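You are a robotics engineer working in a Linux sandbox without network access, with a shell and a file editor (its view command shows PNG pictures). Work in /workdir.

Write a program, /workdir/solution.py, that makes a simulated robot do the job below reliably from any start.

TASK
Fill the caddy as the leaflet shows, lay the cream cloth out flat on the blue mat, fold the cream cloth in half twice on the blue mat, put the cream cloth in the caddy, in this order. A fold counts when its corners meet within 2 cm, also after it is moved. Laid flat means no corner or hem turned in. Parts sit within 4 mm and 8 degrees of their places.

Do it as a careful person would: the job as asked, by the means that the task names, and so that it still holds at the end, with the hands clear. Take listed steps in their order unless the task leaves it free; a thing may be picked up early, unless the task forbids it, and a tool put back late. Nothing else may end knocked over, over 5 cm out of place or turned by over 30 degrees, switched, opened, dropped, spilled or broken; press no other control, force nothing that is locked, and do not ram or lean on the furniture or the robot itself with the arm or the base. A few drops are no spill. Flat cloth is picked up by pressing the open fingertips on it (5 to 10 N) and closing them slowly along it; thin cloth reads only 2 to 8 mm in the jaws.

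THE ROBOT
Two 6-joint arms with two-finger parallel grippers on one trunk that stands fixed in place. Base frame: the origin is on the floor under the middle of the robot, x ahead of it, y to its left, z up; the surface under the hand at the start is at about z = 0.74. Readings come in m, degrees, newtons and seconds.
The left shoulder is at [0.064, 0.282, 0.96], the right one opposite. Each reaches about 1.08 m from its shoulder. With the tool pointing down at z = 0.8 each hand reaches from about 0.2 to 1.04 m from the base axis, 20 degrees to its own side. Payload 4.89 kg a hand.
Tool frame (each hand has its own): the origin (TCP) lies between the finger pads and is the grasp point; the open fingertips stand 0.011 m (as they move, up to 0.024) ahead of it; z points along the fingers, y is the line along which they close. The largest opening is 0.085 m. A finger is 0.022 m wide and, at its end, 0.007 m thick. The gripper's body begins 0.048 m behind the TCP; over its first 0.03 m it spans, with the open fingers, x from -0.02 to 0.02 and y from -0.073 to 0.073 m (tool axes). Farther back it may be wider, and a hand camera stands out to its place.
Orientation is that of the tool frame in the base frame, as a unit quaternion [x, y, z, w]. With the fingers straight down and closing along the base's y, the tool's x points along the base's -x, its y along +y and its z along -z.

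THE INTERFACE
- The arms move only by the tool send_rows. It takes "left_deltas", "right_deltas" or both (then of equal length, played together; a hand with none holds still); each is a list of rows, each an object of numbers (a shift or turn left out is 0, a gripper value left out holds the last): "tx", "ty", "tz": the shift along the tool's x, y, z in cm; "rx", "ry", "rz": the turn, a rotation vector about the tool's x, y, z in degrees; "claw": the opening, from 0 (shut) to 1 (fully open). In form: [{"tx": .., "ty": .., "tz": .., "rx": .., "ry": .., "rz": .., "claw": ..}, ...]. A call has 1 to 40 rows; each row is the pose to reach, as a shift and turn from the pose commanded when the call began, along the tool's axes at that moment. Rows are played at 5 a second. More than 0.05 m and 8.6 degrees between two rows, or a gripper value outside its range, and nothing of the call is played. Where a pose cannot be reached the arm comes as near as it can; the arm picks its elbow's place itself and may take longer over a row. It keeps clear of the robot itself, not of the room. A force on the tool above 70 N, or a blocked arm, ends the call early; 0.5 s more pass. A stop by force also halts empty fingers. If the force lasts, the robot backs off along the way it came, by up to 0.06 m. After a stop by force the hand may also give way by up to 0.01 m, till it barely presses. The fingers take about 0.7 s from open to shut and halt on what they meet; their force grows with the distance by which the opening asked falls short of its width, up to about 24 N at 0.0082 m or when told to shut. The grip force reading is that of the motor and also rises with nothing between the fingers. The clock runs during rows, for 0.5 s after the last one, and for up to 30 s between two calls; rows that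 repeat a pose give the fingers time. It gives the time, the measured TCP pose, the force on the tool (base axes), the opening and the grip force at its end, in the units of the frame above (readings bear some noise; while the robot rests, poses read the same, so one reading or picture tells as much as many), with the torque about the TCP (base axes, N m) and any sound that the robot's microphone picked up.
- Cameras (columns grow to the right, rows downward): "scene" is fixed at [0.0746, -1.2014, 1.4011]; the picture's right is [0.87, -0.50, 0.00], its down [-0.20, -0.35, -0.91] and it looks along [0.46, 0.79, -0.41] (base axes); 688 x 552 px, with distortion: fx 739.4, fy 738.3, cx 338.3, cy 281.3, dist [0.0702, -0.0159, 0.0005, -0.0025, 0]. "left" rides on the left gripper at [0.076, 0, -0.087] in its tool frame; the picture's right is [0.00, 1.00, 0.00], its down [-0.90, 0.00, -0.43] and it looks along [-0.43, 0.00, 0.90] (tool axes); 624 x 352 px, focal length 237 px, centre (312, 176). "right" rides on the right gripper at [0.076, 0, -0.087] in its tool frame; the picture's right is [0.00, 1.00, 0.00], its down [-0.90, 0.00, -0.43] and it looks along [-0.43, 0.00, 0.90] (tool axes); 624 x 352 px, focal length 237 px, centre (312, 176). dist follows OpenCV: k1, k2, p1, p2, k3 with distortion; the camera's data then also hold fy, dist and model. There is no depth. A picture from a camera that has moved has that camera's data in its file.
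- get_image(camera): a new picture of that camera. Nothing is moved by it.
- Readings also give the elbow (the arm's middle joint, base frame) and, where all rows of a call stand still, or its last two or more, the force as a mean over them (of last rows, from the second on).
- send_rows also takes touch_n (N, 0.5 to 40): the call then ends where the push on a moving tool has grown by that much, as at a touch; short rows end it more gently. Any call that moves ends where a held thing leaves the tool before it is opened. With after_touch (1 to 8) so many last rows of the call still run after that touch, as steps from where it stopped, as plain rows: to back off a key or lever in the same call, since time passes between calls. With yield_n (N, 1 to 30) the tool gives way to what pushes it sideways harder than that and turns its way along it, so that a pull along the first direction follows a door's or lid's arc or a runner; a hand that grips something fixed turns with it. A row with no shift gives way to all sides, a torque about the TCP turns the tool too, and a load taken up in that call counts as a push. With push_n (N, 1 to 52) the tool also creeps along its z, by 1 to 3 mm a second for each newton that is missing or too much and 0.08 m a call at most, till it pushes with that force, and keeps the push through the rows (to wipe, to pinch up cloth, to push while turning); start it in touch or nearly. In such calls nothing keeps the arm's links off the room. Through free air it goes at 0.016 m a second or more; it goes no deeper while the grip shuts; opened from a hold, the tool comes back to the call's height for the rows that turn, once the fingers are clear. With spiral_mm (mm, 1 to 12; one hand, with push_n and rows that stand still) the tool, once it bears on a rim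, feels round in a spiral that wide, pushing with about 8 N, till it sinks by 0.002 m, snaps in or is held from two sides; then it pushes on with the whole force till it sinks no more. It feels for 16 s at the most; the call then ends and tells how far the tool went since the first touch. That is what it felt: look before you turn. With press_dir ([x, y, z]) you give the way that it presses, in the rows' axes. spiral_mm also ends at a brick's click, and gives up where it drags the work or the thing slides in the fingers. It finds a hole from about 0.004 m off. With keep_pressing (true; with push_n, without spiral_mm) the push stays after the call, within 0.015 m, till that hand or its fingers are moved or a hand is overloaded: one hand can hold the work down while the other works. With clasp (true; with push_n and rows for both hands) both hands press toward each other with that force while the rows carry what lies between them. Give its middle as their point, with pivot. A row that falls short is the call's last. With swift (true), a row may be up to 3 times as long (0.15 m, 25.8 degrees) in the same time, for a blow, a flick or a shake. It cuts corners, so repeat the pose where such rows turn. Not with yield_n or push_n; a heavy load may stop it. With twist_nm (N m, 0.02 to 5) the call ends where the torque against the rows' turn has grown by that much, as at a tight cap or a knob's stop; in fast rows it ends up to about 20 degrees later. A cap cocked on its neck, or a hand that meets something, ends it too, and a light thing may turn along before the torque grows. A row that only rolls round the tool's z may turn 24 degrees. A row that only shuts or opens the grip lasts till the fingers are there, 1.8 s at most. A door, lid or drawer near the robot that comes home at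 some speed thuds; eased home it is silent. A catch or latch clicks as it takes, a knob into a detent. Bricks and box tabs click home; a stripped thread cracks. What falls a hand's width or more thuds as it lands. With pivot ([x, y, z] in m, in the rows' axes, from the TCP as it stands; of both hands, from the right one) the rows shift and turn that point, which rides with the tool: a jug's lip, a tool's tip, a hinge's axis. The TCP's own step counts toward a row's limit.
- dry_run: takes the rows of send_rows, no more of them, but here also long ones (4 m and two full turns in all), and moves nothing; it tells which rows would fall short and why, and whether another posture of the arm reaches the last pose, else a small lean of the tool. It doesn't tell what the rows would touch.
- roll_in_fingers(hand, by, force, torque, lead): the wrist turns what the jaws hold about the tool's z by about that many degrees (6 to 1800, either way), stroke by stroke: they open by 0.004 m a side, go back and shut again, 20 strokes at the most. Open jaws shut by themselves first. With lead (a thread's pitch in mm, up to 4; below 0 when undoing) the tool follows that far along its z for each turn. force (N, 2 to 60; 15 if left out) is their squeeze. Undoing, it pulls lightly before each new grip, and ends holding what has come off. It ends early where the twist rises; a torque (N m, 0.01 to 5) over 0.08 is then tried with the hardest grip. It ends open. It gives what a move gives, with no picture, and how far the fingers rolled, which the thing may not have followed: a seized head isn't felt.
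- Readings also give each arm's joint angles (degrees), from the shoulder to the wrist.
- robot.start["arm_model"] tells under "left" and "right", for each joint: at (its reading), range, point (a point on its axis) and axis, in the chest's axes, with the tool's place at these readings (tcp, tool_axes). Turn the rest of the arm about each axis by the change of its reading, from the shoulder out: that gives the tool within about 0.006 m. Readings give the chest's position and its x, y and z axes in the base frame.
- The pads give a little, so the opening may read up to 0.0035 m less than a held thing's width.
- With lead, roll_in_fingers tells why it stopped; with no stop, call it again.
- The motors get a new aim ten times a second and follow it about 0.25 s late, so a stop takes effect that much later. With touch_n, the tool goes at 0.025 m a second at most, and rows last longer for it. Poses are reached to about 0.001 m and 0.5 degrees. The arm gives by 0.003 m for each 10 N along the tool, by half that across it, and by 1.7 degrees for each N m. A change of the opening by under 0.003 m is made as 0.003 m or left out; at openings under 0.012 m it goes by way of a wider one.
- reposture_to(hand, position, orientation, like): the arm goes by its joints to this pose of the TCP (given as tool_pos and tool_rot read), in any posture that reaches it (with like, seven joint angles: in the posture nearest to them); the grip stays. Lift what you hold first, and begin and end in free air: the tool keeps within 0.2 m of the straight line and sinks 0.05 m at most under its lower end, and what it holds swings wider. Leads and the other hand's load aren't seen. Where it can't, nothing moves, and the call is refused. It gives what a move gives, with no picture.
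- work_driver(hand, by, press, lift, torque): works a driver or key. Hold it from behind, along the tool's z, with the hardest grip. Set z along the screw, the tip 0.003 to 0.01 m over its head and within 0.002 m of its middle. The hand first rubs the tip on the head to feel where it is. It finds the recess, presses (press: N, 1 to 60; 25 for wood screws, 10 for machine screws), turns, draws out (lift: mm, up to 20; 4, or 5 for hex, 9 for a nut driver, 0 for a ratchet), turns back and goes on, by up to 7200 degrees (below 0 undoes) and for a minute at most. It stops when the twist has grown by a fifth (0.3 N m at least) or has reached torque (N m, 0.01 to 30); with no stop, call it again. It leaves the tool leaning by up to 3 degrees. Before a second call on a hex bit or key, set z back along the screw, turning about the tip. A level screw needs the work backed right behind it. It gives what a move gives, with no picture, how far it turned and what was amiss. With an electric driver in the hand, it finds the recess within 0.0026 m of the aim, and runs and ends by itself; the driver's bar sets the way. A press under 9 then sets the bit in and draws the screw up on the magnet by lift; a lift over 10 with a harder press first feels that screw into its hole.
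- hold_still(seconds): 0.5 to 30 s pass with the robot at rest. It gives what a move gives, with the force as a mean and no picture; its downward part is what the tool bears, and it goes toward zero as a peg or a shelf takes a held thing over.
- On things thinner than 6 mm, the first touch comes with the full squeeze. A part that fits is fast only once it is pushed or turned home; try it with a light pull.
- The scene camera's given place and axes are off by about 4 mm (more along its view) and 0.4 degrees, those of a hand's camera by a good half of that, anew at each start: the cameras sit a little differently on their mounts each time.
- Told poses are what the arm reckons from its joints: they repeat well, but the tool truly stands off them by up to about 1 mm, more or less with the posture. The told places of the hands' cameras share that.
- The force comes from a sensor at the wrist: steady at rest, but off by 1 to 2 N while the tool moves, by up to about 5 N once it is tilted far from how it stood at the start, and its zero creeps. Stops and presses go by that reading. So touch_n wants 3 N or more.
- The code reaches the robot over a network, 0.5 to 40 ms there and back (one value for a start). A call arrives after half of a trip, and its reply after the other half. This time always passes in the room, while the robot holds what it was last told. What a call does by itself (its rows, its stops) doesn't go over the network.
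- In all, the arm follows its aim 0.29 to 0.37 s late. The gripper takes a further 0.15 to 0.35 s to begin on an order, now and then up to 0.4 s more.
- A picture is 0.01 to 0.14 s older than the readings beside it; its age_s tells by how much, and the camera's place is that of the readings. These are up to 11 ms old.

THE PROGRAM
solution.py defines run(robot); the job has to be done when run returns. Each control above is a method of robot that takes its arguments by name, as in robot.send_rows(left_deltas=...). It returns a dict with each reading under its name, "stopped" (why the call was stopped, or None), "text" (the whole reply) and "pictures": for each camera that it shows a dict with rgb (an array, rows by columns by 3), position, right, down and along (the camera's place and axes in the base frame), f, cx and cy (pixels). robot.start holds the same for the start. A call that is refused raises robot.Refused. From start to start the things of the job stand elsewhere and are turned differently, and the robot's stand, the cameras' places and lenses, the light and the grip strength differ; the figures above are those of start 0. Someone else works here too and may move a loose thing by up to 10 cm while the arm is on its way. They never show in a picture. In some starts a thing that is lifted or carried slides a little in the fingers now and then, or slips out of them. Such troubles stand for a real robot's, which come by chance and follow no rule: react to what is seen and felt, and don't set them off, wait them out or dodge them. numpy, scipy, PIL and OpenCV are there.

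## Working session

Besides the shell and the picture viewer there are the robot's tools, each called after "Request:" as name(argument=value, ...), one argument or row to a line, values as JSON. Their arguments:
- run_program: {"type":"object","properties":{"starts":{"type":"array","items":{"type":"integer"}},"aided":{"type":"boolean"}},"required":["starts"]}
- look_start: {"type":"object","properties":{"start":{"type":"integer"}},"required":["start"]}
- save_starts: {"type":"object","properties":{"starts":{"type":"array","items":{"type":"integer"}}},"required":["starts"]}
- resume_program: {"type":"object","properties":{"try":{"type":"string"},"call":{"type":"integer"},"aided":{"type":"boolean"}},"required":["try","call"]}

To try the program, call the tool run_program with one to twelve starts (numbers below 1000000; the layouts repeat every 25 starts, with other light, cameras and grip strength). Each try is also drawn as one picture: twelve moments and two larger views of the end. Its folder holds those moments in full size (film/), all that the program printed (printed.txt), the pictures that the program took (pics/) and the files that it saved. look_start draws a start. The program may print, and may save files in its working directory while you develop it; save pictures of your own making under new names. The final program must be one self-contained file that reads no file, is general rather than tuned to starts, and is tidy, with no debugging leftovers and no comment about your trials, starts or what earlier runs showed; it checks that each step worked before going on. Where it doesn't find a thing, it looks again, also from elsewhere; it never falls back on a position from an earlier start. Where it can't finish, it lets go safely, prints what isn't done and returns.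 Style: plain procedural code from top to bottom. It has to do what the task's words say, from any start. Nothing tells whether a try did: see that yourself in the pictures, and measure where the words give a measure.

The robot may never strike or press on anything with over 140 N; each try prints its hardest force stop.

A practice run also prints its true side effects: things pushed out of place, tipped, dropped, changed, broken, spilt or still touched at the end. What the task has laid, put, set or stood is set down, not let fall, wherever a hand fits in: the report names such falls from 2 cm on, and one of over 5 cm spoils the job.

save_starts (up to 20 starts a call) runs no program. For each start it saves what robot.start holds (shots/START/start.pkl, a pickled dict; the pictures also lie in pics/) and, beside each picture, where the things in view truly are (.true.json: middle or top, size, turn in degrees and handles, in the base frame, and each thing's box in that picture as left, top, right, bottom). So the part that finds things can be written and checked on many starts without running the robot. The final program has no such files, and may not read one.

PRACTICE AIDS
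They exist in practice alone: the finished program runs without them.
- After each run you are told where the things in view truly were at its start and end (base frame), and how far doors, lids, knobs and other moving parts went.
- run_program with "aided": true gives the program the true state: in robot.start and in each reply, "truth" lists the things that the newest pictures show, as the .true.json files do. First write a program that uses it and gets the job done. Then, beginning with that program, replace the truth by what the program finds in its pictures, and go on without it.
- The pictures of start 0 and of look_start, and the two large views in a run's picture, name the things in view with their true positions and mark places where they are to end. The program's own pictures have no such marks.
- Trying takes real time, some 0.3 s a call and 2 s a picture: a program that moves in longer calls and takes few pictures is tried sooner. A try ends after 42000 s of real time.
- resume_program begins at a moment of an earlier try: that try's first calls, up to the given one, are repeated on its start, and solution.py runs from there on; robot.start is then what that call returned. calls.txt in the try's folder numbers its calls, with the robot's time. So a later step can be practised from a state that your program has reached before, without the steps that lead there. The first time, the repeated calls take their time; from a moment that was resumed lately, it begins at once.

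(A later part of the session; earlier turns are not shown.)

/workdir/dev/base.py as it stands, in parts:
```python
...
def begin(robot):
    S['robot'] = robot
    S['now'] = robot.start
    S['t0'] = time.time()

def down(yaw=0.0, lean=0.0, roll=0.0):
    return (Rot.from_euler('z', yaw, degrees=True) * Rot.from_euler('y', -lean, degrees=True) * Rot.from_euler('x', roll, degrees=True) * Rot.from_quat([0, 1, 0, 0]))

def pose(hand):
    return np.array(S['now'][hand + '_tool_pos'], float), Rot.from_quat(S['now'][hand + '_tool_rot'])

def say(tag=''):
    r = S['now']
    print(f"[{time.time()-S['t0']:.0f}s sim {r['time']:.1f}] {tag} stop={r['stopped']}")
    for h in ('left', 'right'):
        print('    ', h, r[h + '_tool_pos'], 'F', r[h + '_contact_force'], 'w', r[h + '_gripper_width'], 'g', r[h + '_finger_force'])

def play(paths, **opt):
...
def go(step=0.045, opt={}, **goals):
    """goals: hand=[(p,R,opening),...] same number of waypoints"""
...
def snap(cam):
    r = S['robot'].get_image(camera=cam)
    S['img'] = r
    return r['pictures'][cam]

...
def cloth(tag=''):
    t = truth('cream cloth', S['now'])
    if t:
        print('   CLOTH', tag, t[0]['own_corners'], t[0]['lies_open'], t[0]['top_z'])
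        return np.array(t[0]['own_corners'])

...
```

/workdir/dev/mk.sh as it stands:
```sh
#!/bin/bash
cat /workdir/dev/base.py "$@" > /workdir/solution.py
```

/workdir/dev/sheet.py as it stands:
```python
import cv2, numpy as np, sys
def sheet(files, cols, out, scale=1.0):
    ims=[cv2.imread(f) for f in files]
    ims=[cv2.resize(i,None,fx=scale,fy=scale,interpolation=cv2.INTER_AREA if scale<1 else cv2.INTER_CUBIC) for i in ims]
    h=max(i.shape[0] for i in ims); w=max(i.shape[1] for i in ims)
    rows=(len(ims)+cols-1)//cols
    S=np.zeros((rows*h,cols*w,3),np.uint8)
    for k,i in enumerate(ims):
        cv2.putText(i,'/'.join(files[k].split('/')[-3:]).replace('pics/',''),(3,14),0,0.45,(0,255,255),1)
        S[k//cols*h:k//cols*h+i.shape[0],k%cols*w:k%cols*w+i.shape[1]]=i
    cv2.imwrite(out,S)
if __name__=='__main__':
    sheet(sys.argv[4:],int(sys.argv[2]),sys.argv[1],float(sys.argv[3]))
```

View /workdir/view/a.png

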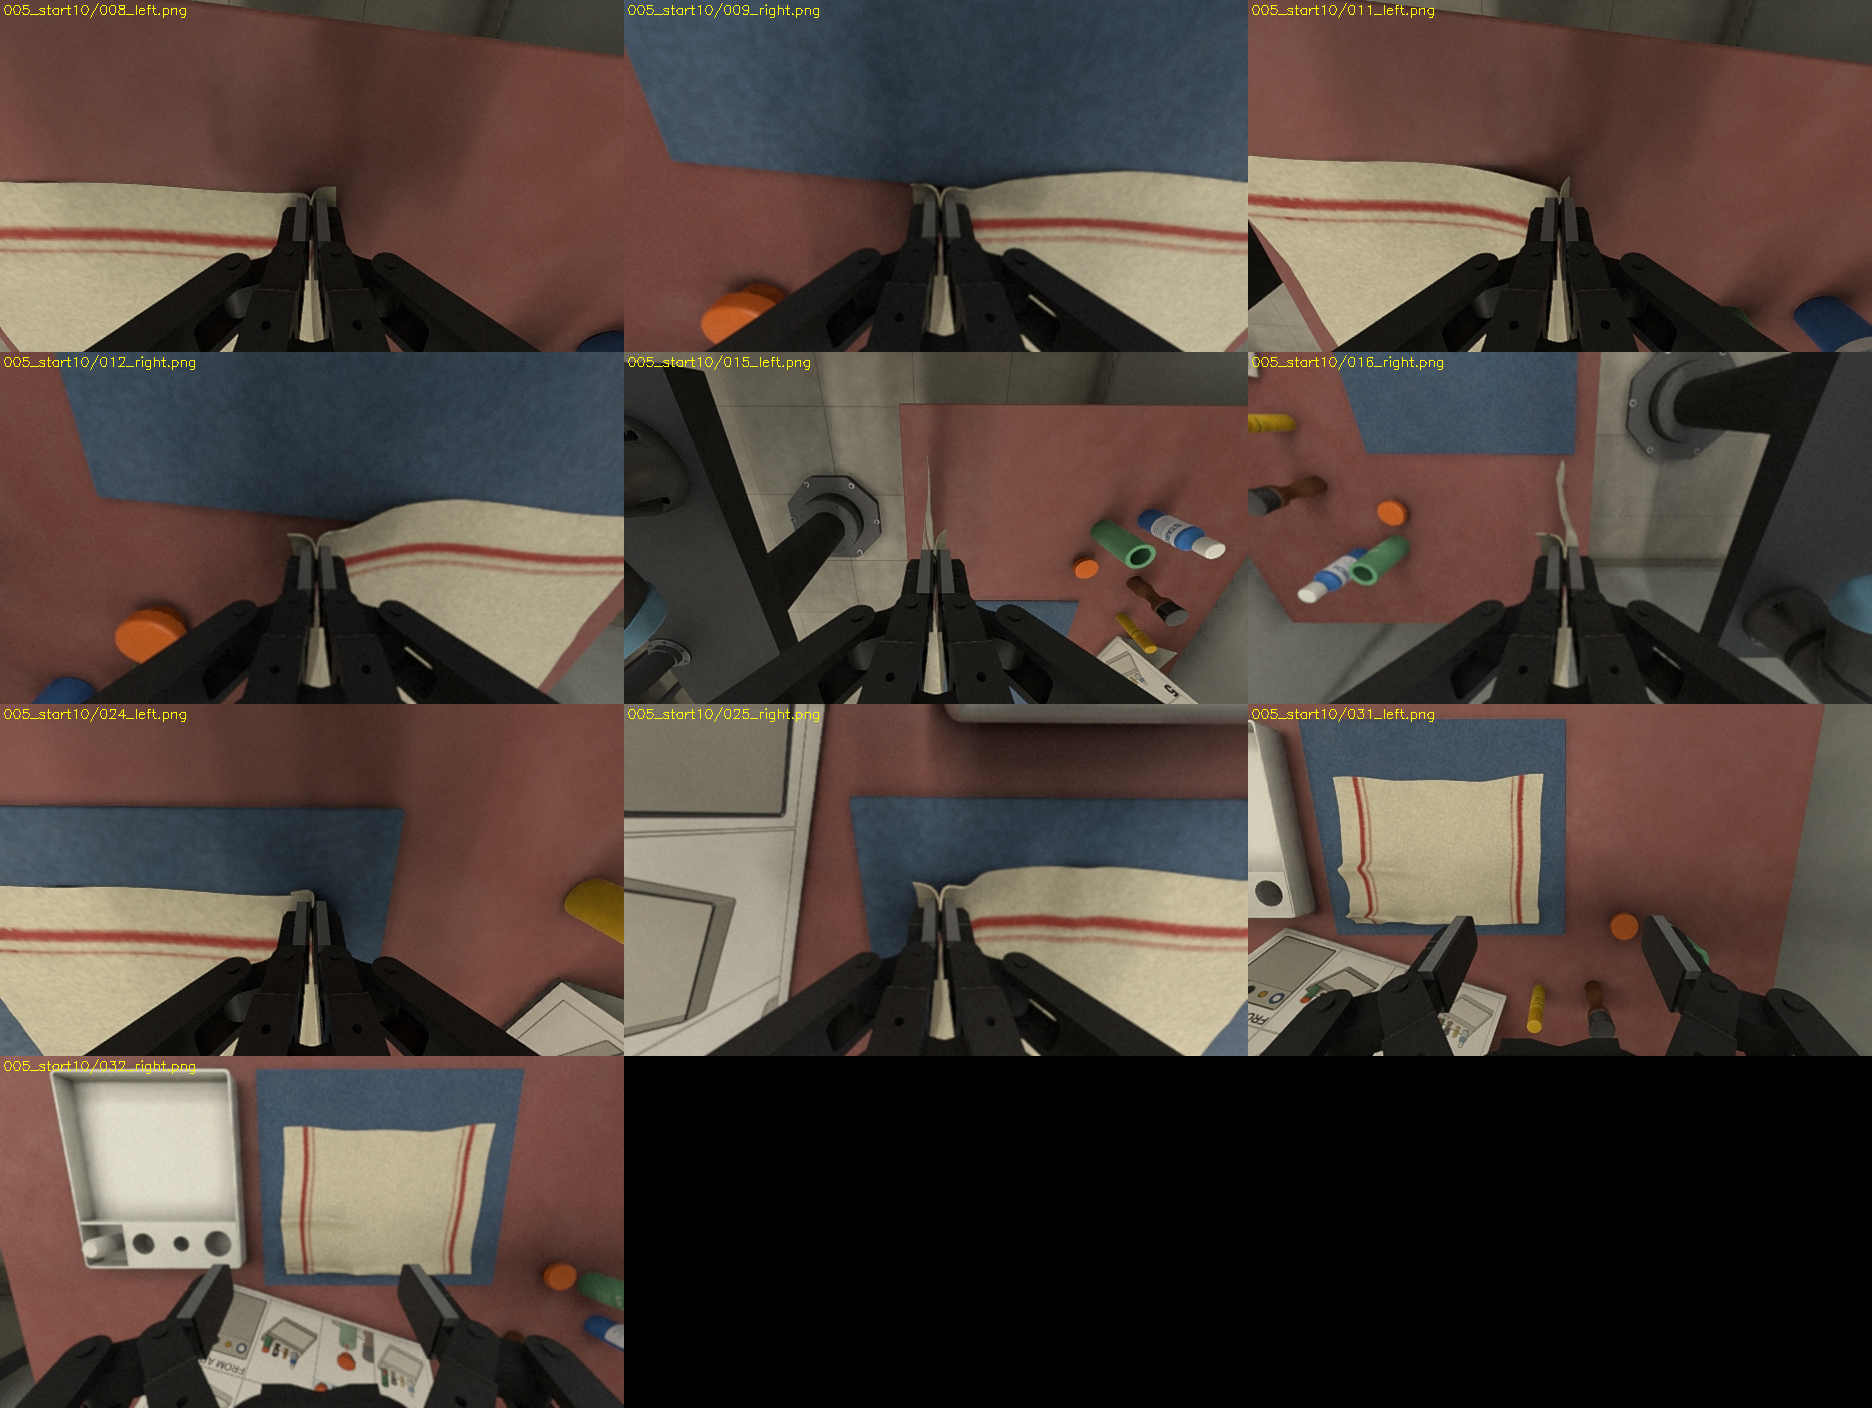

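View /workdir/view/b.png

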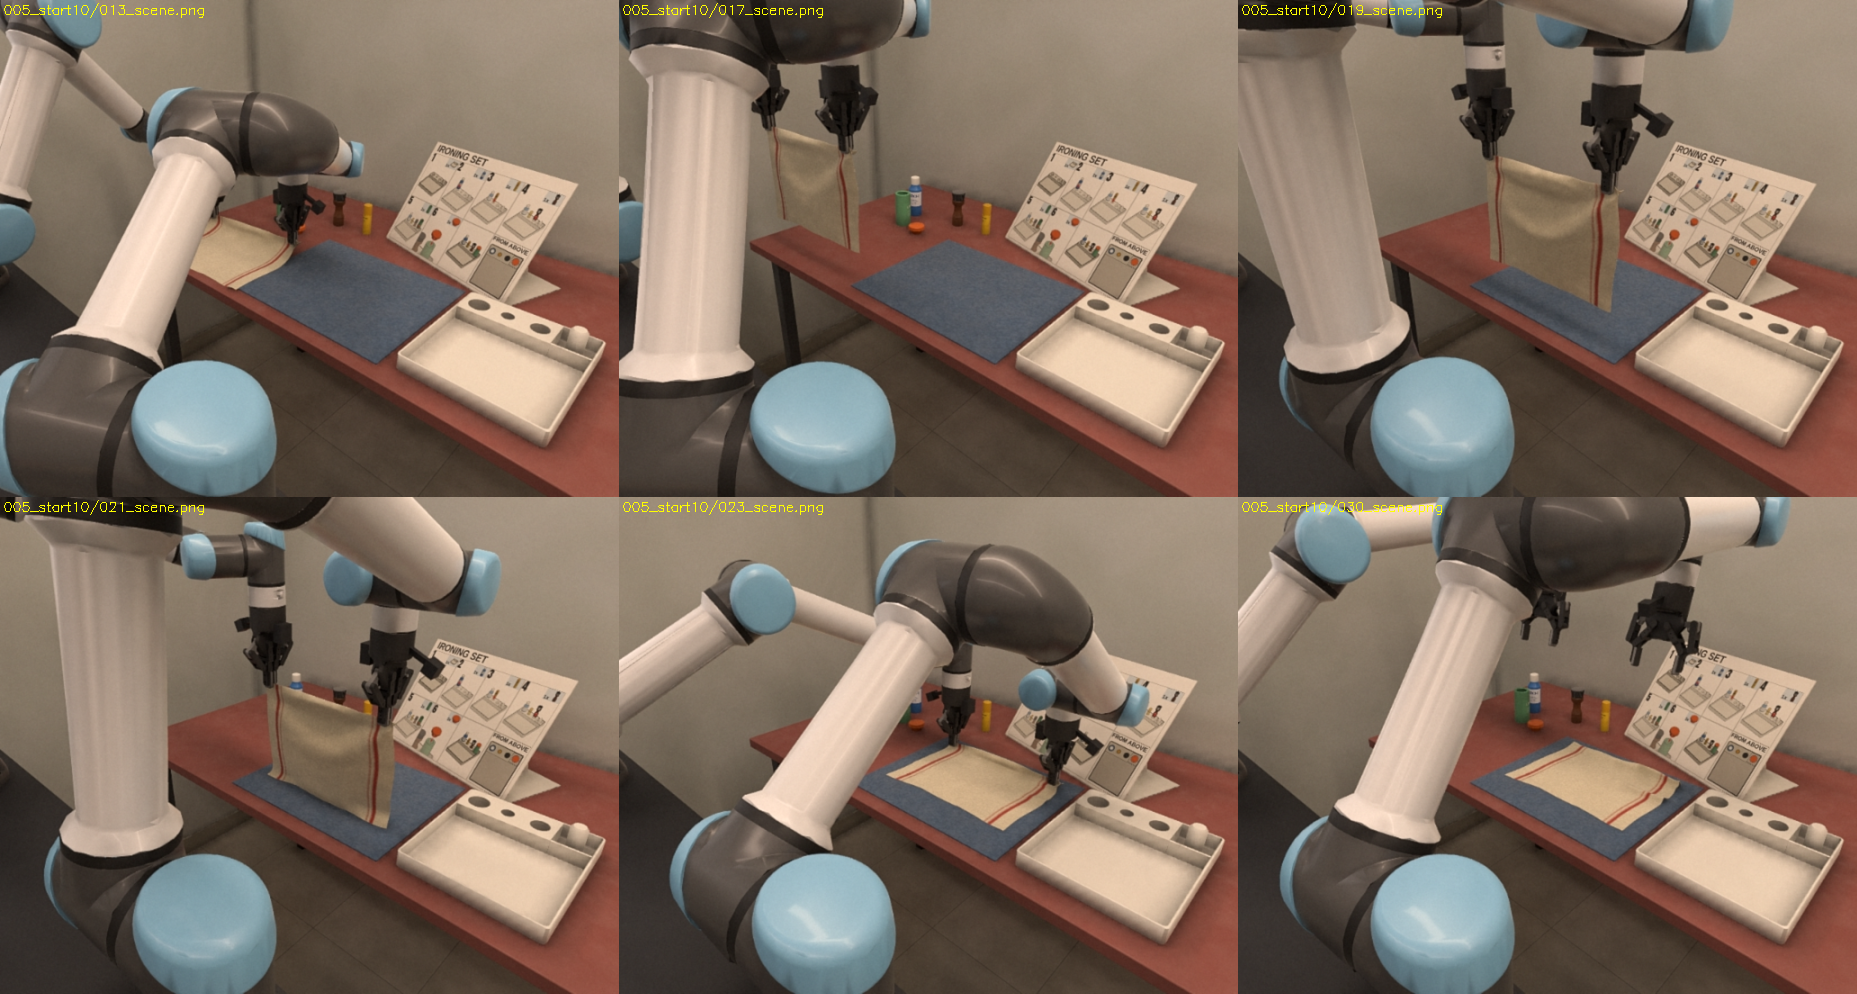

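```bash
cd /workdir
cat > dev/e4.py <<'E'

def lean_x(hand, a):
    return Rot.from_euler('y', -a, degrees=True) * down(90 if hand == 'right' else -90)

def run(robot):
    begin(robot)
    m = [0.675, -0.105]
    d = 0.149
    def both(x, z, a, c=None):
        out = {}
        for h, s in (('right', -1), ('left', 1)):
            R = lean_x(h, a)
            out[h] = (np.array([x, m[1] + s * d, z]) - R.apply([0, 0, 0.024]), R, c)
        return out
    def seq(*L): return {h: [b[h] for b in L] for h in ('left', 'right')}
    go(**both(0.85, 1.02, 25), step=0.03)
    say('over'); cloth(); snap('scene')
    go(**seq(both(0.85, 1.0, 25), both(0.59, 0.775, 45), both(0.565, 0.76, 45)), step=0.02)
    say('laid'); cloth(); snap('scene'); snap('left'); snap('right')
    play({h: [(*pose(h), 0.03)] * 3 for h in ('left', 'right')})
    cloth(); snap('scene'); snap('left'); snap('right')
    go(**seq(both(0.535, 0.77, 45), both(0.50, 0.85, 45)), step=0.02)
    cloth(); snap('scene'); snap('left'); snap('right')
    go(right=([m[0]+0.05, m[1] - 0.12, 1.05], down(0, -15), 0.085), left=([m[0]+0.05, m[1] + 0.2, 1.05], down(0, -15), 0.085))
    say('end'); cloth(); snap('scene'); snap('left'); snap('right')
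E
dev/mk.sh dev/e4.py
```

```text
(no output)
```

Request:
resume_program(
  try="runs/005_start10",
  call=16,
  aided=true,
)

```text
start 10: the program ran to its end; ended at 36 s after 18 calls; force stops 0; side effects: none; picture: runs/006_start10/film.png
truly, at the start (base frame, m): blue starch bottle middle [0.935, 0.313, 0.803], turned -83.0 degrees; yellow stain stick middle [0.968, 0.056, 0.786], turned -118.0 degrees; round clothes brush middle [0.963, 0.16, 0.793], turned -173.0 degrees; green lint roll middle [0.853, 0.287, 0.79], turned 57.0 degrees; orange stopper middle [0.831, 0.209, 0.752], turned -70.0 degrees; cream cloth middle [0.591, 0.257, 0.741], its own corners [[0.437, 0.417, 0.719], [0.464, 0.079, 0.741], [0.745, 0.101, 0.746], [0.709, 0.44, 0.741]], 100% lying open; blue mat top [0.675, -0.105, 0.744], turned -90.0 degrees; caddy top [0.623, -0.475, 0.744], turned -90.0 degrees; caddy middle [0.66, -0.475, 0.772], turned -90.0 degrees
truly, at the end (base frame, m): blue starch bottle middle [0.935, 0.313, 0.803], turned -83.0 degrees; yellow stain stick middle [0.968, 0.056, 0.786], turned -118.0 degrees; round clothes brush middle [0.963, 0.16, 0.793], turned -173.0 degrees; green lint roll middle [0.853, 0.287, 0.79], turned 57.0 degrees; orange stopper middle [0.831, 0.209, 0.752], turned -70.0 degrees; cream cloth middle [0.663, -0.11, 0.745], its own corners [[0.807, 0.065, 0.745], [0.799, -0.277, 0.746], [0.572, -0.276, 0.752], [0.58, 0.058, 0.748]], 91% lying open; blue mat top [0.675, -0.105, 0.744], turned -90.0 degrees; caddy top [0.623, -0.475, 0.744], turned -90.0 degrees; leaflet middle [1.0, -0.237, 0.873], turned -109.0 degrees; caddy middle [0.66, -0.475, 0.772], turned -90.0 degrees
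[14s sim 22.6] over stop=None
     left [0.8399, 0.0455, 1.0426] F [-0.7, 0.1, 0.8] w 0.002 g 31.5
     right [0.8404, -0.2549, 1.0417] F [0.8, -0.1, 0.0] w 0.002 g 32.4
   CLOTH  [[0.866, 0.071, 0.781], [0.871, -0.27, 0.783], [0.861, -0.274, 1.031], [0.863, 0.061, 1.014]] 0.11 1.034
[38s sim 27.7] laid stop=None
     left [0.5494, 0.0436, 0.7752] F [-2.0, -0.3, 0.5] w 0.002 g 32.2
     right [0.5475, -0.2536, 0.7779] F [2.0, -1.0, -0.5] w 0.002 g 31.4
   CLOTH  [[0.807, 0.065, 0.745], [0.799, -0.277, 0.746], [0.571, -0.273, 0.774], [0.58, 0.059, 0.754]] 0.88 0.774
   CLOTH  [[0.807, 0.065, 0.745], [0.799, -0.277, 0.746], [0.576, -0.276, 0.749], [0.581, 0.058, 0.746]] 0.9 0.759
   CLOTH  [[0.807, 0.065, 0.745], [0.799, -0.277, 0.746], [0.572, -0.276, 0.752], [0.58, 0.058, 0.748]] 0.91 0.759
[56s sim 35.8] end stop=None
     left [0.7249, 0.0928, 1.0504] F [-0.5, 0.1, -1.4] w 0.0852 g 0.0
     right [0.7245, -0.2234, 1.0512] F [0.3, -0.2, 0.3] w 0.0852 g 0.0
   CLOTH  [[0.807, 0.065, 0.745], [0.799, -0.277, 0.746], [0.572, -0.276, 0.752], [0.58, 0.058, 0.748]] 0.91 0.759
```

```bash
cd /workdir; R=runs/006_start10; cat $R/calls.txt | tr '\n' ';';  python3 dev/sheet.py view/a.png 2 1.3 $(ls $R/pics/*.png | grep -v scene | tail -n 8)
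```

```text
1 3.4 s send_rows;2 5.6 s send_rows;3 6.9 s send_rows;4 8.3 s send_rows;5 11.6 s send_rows;6 11.7 s get_image;7 11.7 s get_image;8 12.8 s send_rows;9 12.9 s get_image;10 12.9 s get_image;11 12.9 s get_image;12 16.1 s send_rows;13 16.1 s get_image;14 16.1 s get_image;15 16.2 s get_image;16 19.5 s send_rows;17 22.6 s send_rows;18 22.6 s get_image;19 27.7 s send_rows;20 27.8 s get_image;21 27.8 s get_image;22 27.9 s get_image;23 29.8 s send_rows;24 29.8 s get_image;25 29.9 s get_image;26 29.9 s get_image;27 32.0 s send_rows;28 32.0 s get_image;29 32.1 s get_image;30 32.1 s get_image;31 35.8 s send_rows;32 35.8 s get_image;33 35.9 s get_image;34 35.9 s get_image;
```

View /workdir/view/a.png

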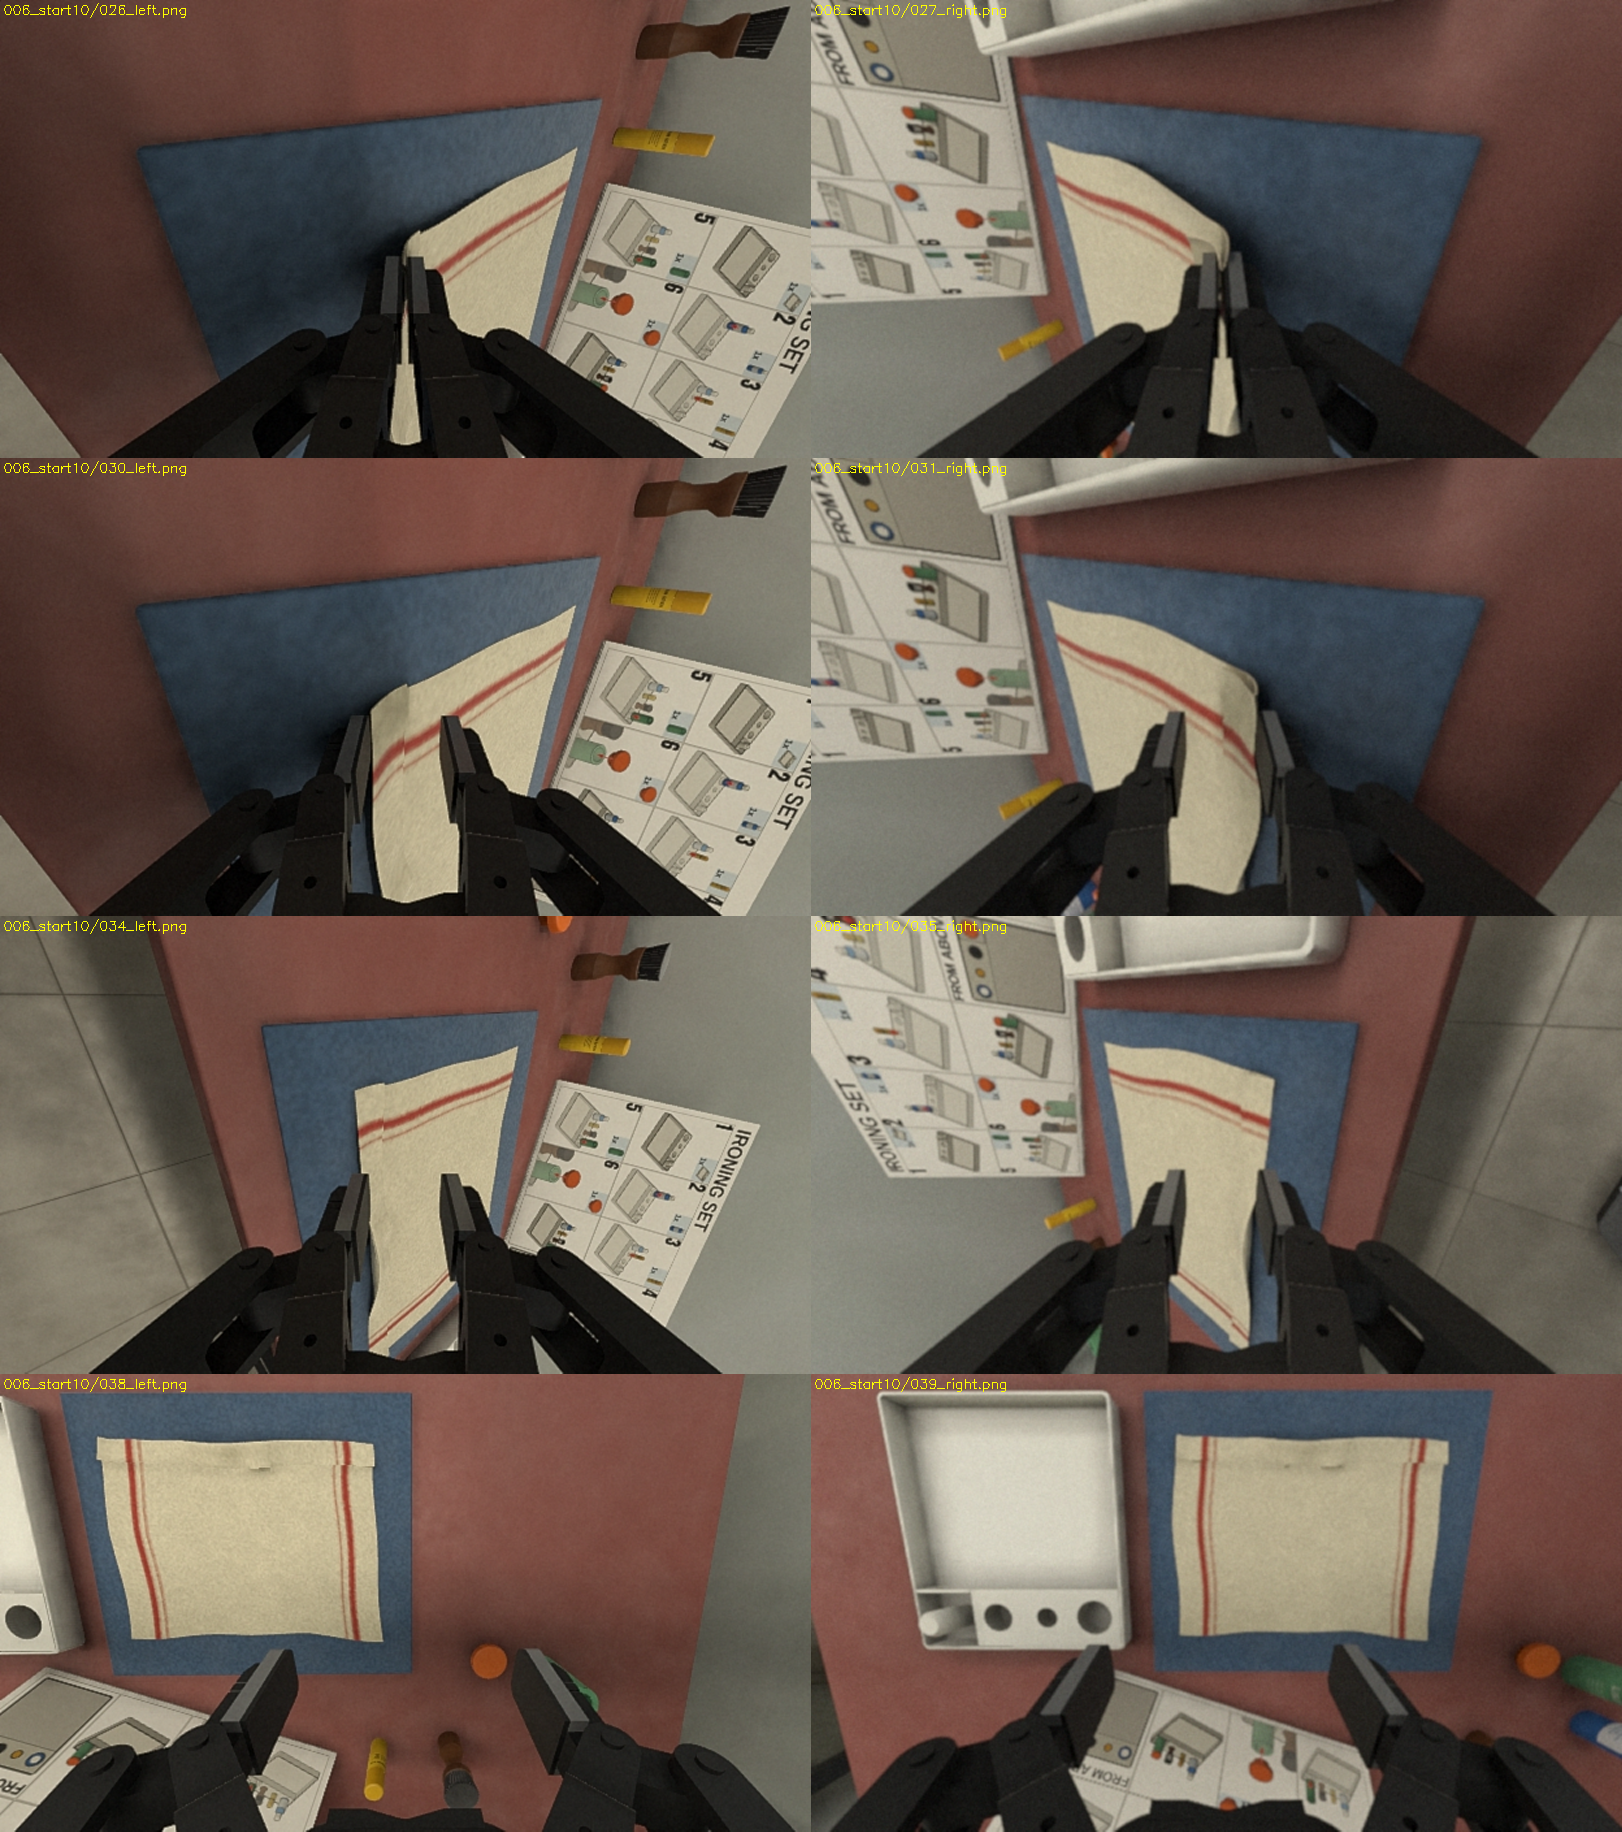

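```bash
cd /workdir
cat >> dev/base.py <<'E'

def variant():
    import os
    return int(os.getcwd().split('start')[-1]) // 25

def pinch2(spots, push=7, rows=4):
    """spots: hand -> (xy, R, opening)"""
    go(**{h: [([*p[:2], 0.80], R, w), ([*p[:2], 0.773], R, w)] for h, (p, R, w) in spots.items()})
    play({h: [(*pose(h), w)] * 4 for h, (p, R, w) in spots.items()}, push_n=push)
    say('pressed')
    play({h: [(*pose(h), w)] * 1 + [(*pose(h), w * (1 - (i + 1) / rows)) for i in range(rows)] + [(*pose(h), 0)] * 2 for h, (p, R, w) in spots.items()}, push_n=push)
    say('closed')
E
cat > dev/e5.py <<'E'

def run(robot):
    begin(robot)
    C = cloth()
    V = [((0.03, 0.02), (0.03, 0.012)), ((0.02, 0.025), (0.014, 0.02)), ((0.02, 0.015), (0.04, 0.03)), ((0.03, 0.006), (0.02, 0.009))][variant()]
    e = C[3][:2] - C[2][:2]; e /= np.linalg.norm(e); n = np.array([e[1], -e[0]])
    yaw = np.degrees(np.arctan2(n[1], n[0]))
    (wa, ea), (wb, eb) = V
    a = C[2][:2] - (ea - wa / 2) * n + 0.02 * e
    b = C[3][:2] - (eb - wb / 2) * n - 0.02 * e
    Ra, Rb = down(yaw + 90), down(yaw - 90)
    go(right=([*a, 0.90], Ra), left=([*b, 0.90], Rb))
    pinch2(dict(right=(a, Ra, wa), left=(b, Rb, wb)))
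    cloth()
    snap('right'); snap('left')
    go(right=([*(a - 0.04 * n), 0.85], Ra), left=([*(b - 0.04 * n), 0.85], Rb), step=0.02)
    say('lift'); cloth()
    snap('right'); snap('left')
E
dev/mk.sh dev/e5.py
```

```text
(no output)
```

Request:
run_program(
  starts=[10,35,60,85],
  aided=true,
)

```text
start 10: the program ran to its end; ended at 16 s after 9 calls; force stops 0; side effects: pressing cloth is still touched; picture: runs/007_start10/film.png
truly, at the start (base frame, m): blue starch bottle middle [0.935, 0.313, 0.803], turned -83.0 degrees; yellow stain stick middle [0.968, 0.056, 0.786], turned -118.0 degrees; round clothes brush middle [0.963, 0.16, 0.793], turned -173.0 degrees; green lint roll middle [0.853, 0.287, 0.79], turned 57.0 degrees; orange stopper middle [0.831, 0.209, 0.752], turned -70.0 degrees; cream cloth middle [0.591, 0.257, 0.741], its own corners [[0.437, 0.417, 0.719], [0.464, 0.079, 0.741], [0.745, 0.101, 0.746], [0.709, 0.44, 0.741]], 100% lying open; blue mat top [0.675, -0.105, 0.744], turned -90.0 degrees; caddy top [0.623, -0.475, 0.744], turned -90.0 degrees; caddy middle [0.66, -0.475, 0.772], turned -90.0 degrees
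truly, at the end (base frame, m): blue starch bottle middle [0.935, 0.313, 0.803], turned -83.0 degrees; yellow stain stick middle [0.968, 0.056, 0.786], turned -118.0 degrees; round clothes brush middle [0.963, 0.16, 0.793], turned -173.0 degrees; green lint roll middle [0.853, 0.287, 0.79], turned 57.0 degrees; orange stopper middle [0.831, 0.209, 0.752], turned -70.0 degrees; cream cloth middle [0.604, 0.25, 0.747], its own corners [[0.457, 0.422, 0.741], [0.471, 0.08, 0.741], [0.7, 0.101, 0.832], [0.737, 0.414, 0.741]], 95% lying open; blue mat top [0.675, -0.105, 0.744], turned -90.0 degrees; caddy top [0.623, -0.475, 0.744], turned -90.0 degrees
   CLOTH  [[0.437, 0.417, 0.719], [0.464, 0.079, 0.741], [0.745, 0.101, 0.746], [0.709, 0.44, 0.741]] 1.0 0.746
[6s sim 6.2] pressed stop=None
     left [0.7149, 0.421, 0.7649] F [-0.7, -0.4, 6.0] w 0.0304 g 1.1
     right [0.7389, 0.1206, 0.7668] F [0.2, 0.6, 4.2] w 0.03 g 0.1
[26s sim 13.9] closed stop=None
     left [0.7145, 0.4207, 0.7653] F [0.2, -1.8, 7.3] w 0.0008 g 0.8
     right [0.7381, 0.1209, 0.7657] F [0.6, 1.0, 7.2] w 0.0016 g 31.6
   CLOTH  [[0.443, 0.42, 0.739], [0.478, 0.081, 0.744], [0.74, 0.108, 0.751], [0.719, 0.439, 0.741]] 1.0 0.751
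[33s sim 15.7] lift stop=None
     left [0.6745, 0.4168, 0.8465] F [0.0, -0.7, -0.1] w 0.0004 g 0.1
     right [0.698, 0.116, 0.8465] F [-0.2, -0.3, 0.3] w 0.0016 g 32.1
   CLOTH  [[0.457, 0.422, 0.741], [0.471, 0.08, 0.741], [0.699, 0.102, 0.832], [0.737, 0.414, 0.741]] 0.95 0.832

start 35: the program ran to its end; ended at 11 s after 9 calls; force stops 0; side effects: none; picture: runs/007_start35/film.png
truly, at the start (base frame, m): blue starch bottle middle [0.935, 0.313, 0.803], turned -83.0 degrees; yellow stain stick middle [0.968, 0.056, 0.786], turned -118.0 degrees; round clothes brush middle [0.963, 0.159, 0.793], turned -173.0 degrees; green lint roll middle [0.853, 0.287, 0.79], turned 57.0 degrees; orange stopper middle [0.831, 0.208, 0.752], turned -70.0 degrees; cream cloth middle [0.591, 0.257, 0.741], its own corners [[0.437, 0.417, 0.719], [0.464, 0.078, 0.741], [0.745, 0.101, 0.746], [0.709, 0.44, 0.741]], 100% lying open; blue mat top [0.675, -0.105, 0.744], turned -90.0 degrees; caddy top [0.623, -0.475, 0.744], turned -90.0 degrees; caddy middle [0.66, -0.475, 0.772], turned -90.0 degrees; leaflet middle [1.0, -0.237, 0.873], turned -109.0 degrees
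truly, at the end (base frame, m): blue starch bottle middle [0.935, 0.313, 0.803], turned -83.0 degrees; yellow stain stick middle [0.968, 0.056, 0.786], turned -118.0 degrees; round clothes brush middle [0.963, 0.159, 0.793], turned -173.0 degrees; green lint roll middle [0.853, 0.287, 0.79], turned 57.0 degrees; orange stopper middle [0.831, 0.208, 0.752], turned -70.0 degrees; cream cloth middle [0.596, 0.257, 0.741], its own corners [[0.437, 0.418, 0.729], [0.47, 0.079, 0.741], [0.742, 0.103, 0.746], [0.715, 0.437, 0.741]], 100% lying open; blue mat top [0.675, -0.105, 0.744], turned -90.0 degrees; caddy top [0.623, -0.475, 0.744], turned -90.0 degrees
   CLOTH  [[0.437, 0.417, 0.719], [0.464, 0.078, 0.741], [0.745, 0.101, 0.746], [0.709, 0.44, 0.741]] 1.0 0.746
[6s sim 6.2] pressed stop=None
     left [0.6985, 0.4191, 0.7652] F [-1.2, -0.4, 7.1] w 0.014 g 0.4
     right [0.7277, 0.1206, 0.7662] F [-0.9, 0.6, 7.7] w 0.0204 g 1.1
[22s sim 9.9] closed stop=None
     left [0.6989, 0.419, 0.7648] F [-1.0, -0.4, 6.6] w 0.0 g 27.6
     right [0.7278, 0.1211, 0.7654] F [0.6, 1.0, 6.7] w 0.0 g 27.5
   CLOTH  [[0.436, 0.418, 0.731], [0.471, 0.079, 0.741], [0.736, 0.103, 0.746], [0.712, 0.438, 0.741]] 1.0 0.748
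[26s sim 11.1] lift stop=stopped in row 3 (right hand): the held thing left the tool; the commanded pose is now the measured one
     left [0.6759, 0.4167, 0.8086] F [-0.2, -0.4, -0.8] w 0.0 g 27.3
     right [0.7055, 0.1169, 0.808] F [0.6, -0.6, -0.4] w 0.0 g 27.3
   CLOTH  [[0.437, 0.418, 0.729], [0.47, 0.079, 0.741], [0.742, 0.103, 0.746], [0.715, 0.437, 0.741]] 1.0 0.748

start 60: the program ran to its end; ended at 16 s after 9 calls; force stops 0; side effects: pressing cloth is still touched; picture: runs/007_start60/film.png
truly, at the start (base frame, m): blue starch bottle middle [0.935, 0.313, 0.803], turned -83.0 degrees; yellow stain stick middle [0.968, 0.056, 0.786], turned -118.0 degrees; round clothes brush middle [0.963, 0.159, 0.793], turned -173.0 degrees; green lint roll middle [0.853, 0.287, 0.79], turned 57.0 degrees; orange stopper middle [0.831, 0.208, 0.752], turned -70.0 degrees; cream cloth middle [0.591, 0.257, 0.741], its own corners [[0.437, 0.417, 0.719], [0.464, 0.078, 0.741], [0.745, 0.101, 0.746], [0.709, 0.44, 0.741]], 100% lying open; blue mat top [0.675, -0.105, 0.744], turned -90.0 degrees; caddy top [0.623, -0.475, 0.744], turned -90.0 degrees
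truly, at the end (base frame, m): blue starch bottle middle [0.935, 0.313, 0.803], turned -83.0 degrees; yellow stain stick middle [0.968, 0.056, 0.786], turned -118.0 degrees; round clothes brush middle [0.963, 0.159, 0.793], turned -173.0 degrees; green lint roll middle [0.853, 0.287, 0.79], turned 57.0 degrees; orange stopper middle [0.831, 0.208, 0.752], turned -70.0 degrees; cream cloth middle [0.6, 0.264, 0.744], its own corners [[0.443, 0.43, 0.739], [0.471, 0.09, 0.741], [0.751, 0.109, 0.743], [0.68, 0.432, 0.781]], 97% lying open; blue mat top [0.675, -0.105, 0.744], turned -90.0 degrees; caddy top [0.623, -0.475, 0.744], turned -90.0 degrees; leaflet middle [1.0, -0.237, 0.873], turned -109.0 degrees
   CLOTH  [[0.437, 0.417, 0.719], [0.464, 0.078, 0.741], [0.745, 0.101, 0.746], [0.709, 0.44, 0.741]] 1.0 0.746
[8s sim 6.6] pressed stop=None
     left [0.701, 0.4194, 0.7632] F [0.2, 0.2, 2.4] w 0.0403 g 0.1
     right [0.7387, 0.1204, 0.7654] F [-1.1, 0.0, 7.3] w 0.0199 g 0.6
[35s sim 14.6] closed stop=None
     left [0.7006, 0.4195, 0.7647] F [-0.6, -0.2, 6.8] w 0.0021 g 13.3
     right [0.7385, 0.1206, 0.7657] F [-1.0, 1.8, 6.7] w 0.0088 g 15.2
   CLOTH  [[0.448, 0.431, 0.741], [0.47, 0.09, 0.741], [0.746, 0.102, 0.746], [0.7, 0.435, 0.741]] 1.0 0.755
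[41s sim 15.8] lift stop=stopped in row 3 (right hand): the held thing left the tool; the commanded pose is now the measured one
     left [0.6814, 0.4174, 0.8041] F [0.0, -0.1, -0.3] w 0.0021 g 13.5
     right [0.7187, 0.1181, 0.8028] F [-0.4, 0.2, 0.0] w 0.0 g 22.4
   CLOTH  [[0.443, 0.43, 0.739], [0.471, 0.09, 0.741], [0.751, 0.109, 0.743], [0.68, 0.433, 0.78]] 0.97 0.794

start 85: the program ran to its end; ended at 11 s after 9 calls; force stops 0; side effects: none; picture: runs/007_start85/film.png
truly, at the start (base frame, m): blue starch bottle middle [0.935, 0.313, 0.803], turned -83.0 degrees; yellow stain stick middle [0.968, 0.056, 0.786], turned -118.0 degrees; round clothes brush middle [0.963, 0.159, 0.793], turned -173.0 degrees; green lint roll middle [0.853, 0.287, 0.79], turned 57.0 degrees; orange stopper middle [0.831, 0.208, 0.752], turned -70.0 degrees; cream cloth middle [0.591, 0.257, 0.741], its own corners [[0.437, 0.417, 0.719], [0.464, 0.078, 0.741], [0.745, 0.101, 0.746], [0.709, 0.44, 0.741]], 100% lying open; blue mat top [0.675, -0.105, 0.744], turned -90.0 degrees; caddy top [0.623, -0.475, 0.744], turned -90.0 degrees
truly, at the end (base frame, m): blue starch bottle middle [0.935, 0.313, 0.803], turned -83.0 degrees; yellow stain stick middle [0.968, 0.056, 0.786], turned -118.0 degrees; round clothes brush middle [0.963, 0.159, 0.793], turned -173.0 degrees; green lint roll middle [0.853, 0.287, 0.79], turned 57.0 degrees; orange stopper middle [0.831, 0.208, 0.752], turned -70.0 degrees; cream cloth middle [0.605, 0.257, 0.741], its own corners [[0.441, 0.416, 0.738], [0.48, 0.077, 0.744], [0.755, 0.106, 0.744], [0.72, 0.44, 0.741]], 100% lying open; blue mat top [0.675, -0.105, 0.744], turned -90.0 degrees; caddy top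 [0.623, -0.475, 0.744], turned -90.0 degrees; leaflet middle [1.0, -0.237, 0.873], turned -109.0 degrees
   CLOTH  [[0.437, 0.417, 0.719], [0.464, 0.078, 0.741], [0.745, 0.101, 0.746], [0.709, 0.44, 0.741]] 1.0 0.746
[6s sim 6.2] pressed stop=None
     left [0.7124, 0.4203, 0.7649] F [-0.7, -0.4, 6.3] w 0.0201 g 0.6
     right [0.7526, 0.1231, 0.7652] F [0.3, 0.9, 7.3] w 0.0304 g 0.6
[16s sim 9.0] closed stop=None
     left [0.7129, 0.4202, 0.7647] F [-1.3, -0.3, 6.3] w 0.0 g 29.8
     right [0.7525, 0.1231, 0.7651] F [-1.0, -0.8, 7.5] w 0.0 g 29.8
   CLOTH  [[0.441, 0.416, 0.738], [0.48, 0.077, 0.744], [0.751, 0.106, 0.74], [0.718, 0.44, 0.741]] 1.0 0.748
[20s sim 10.9] lift stop=None
     left [0.6713, 0.4169, 0.8463] F [-0.4, 0.3, -0.4] w 0.0 g 29.7
     right [0.712, 0.1172, 0.8465] F [0.2, -0.1, 0.1] w 0.0 g 29.7
   CLOTH  [[0.441, 0.416, 0.738], [0.48, 0.077, 0.744], [0.755, 0.106, 0.744], [0.72, 0.44, 0.741]] 1.0 0.747
```

```bash
cd /workdir; cat > dev/crop.py <<'E'
import cv2, numpy as np, sys
out,cols,scale,box=sys.argv[1],int(sys.argv[2]),float(sys.argv[3]),list(map(int,sys.argv[4].split(',')))
files=sys.argv[5:]
ims=[cv2.resize(cv2.imread(f)[box[1]:box[3],box[0]:box[2]],None,fx=scale,fy=scale,interpolation=cv2.INTER_CUBIC) for f in files]
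h,w=ims[0].shape[:2]; rows=(len(ims)+cols-1)//cols
S=np.zeros((rows*h,cols*w,3),np.uint8)
for k,i in enumerate(ims):
    cv2.putText(i,'/'.join(files[k].split('/')[-3:]).replace('pics/',''),(3,14),0,0.45,(0,255,255),1)
    S[k//cols*h:k//cols*h+h,k%cols*w:k%cols*w+w]=i
cv2.imwrite(out,S)
E
python3 dev/crop.py view/a.png 4 3 242,150,382,270 $(for s in 10 35 60 85; do ls runs/007_start$s/pics/*.png | tail -n 4; done)
```

```text
(no output)
```

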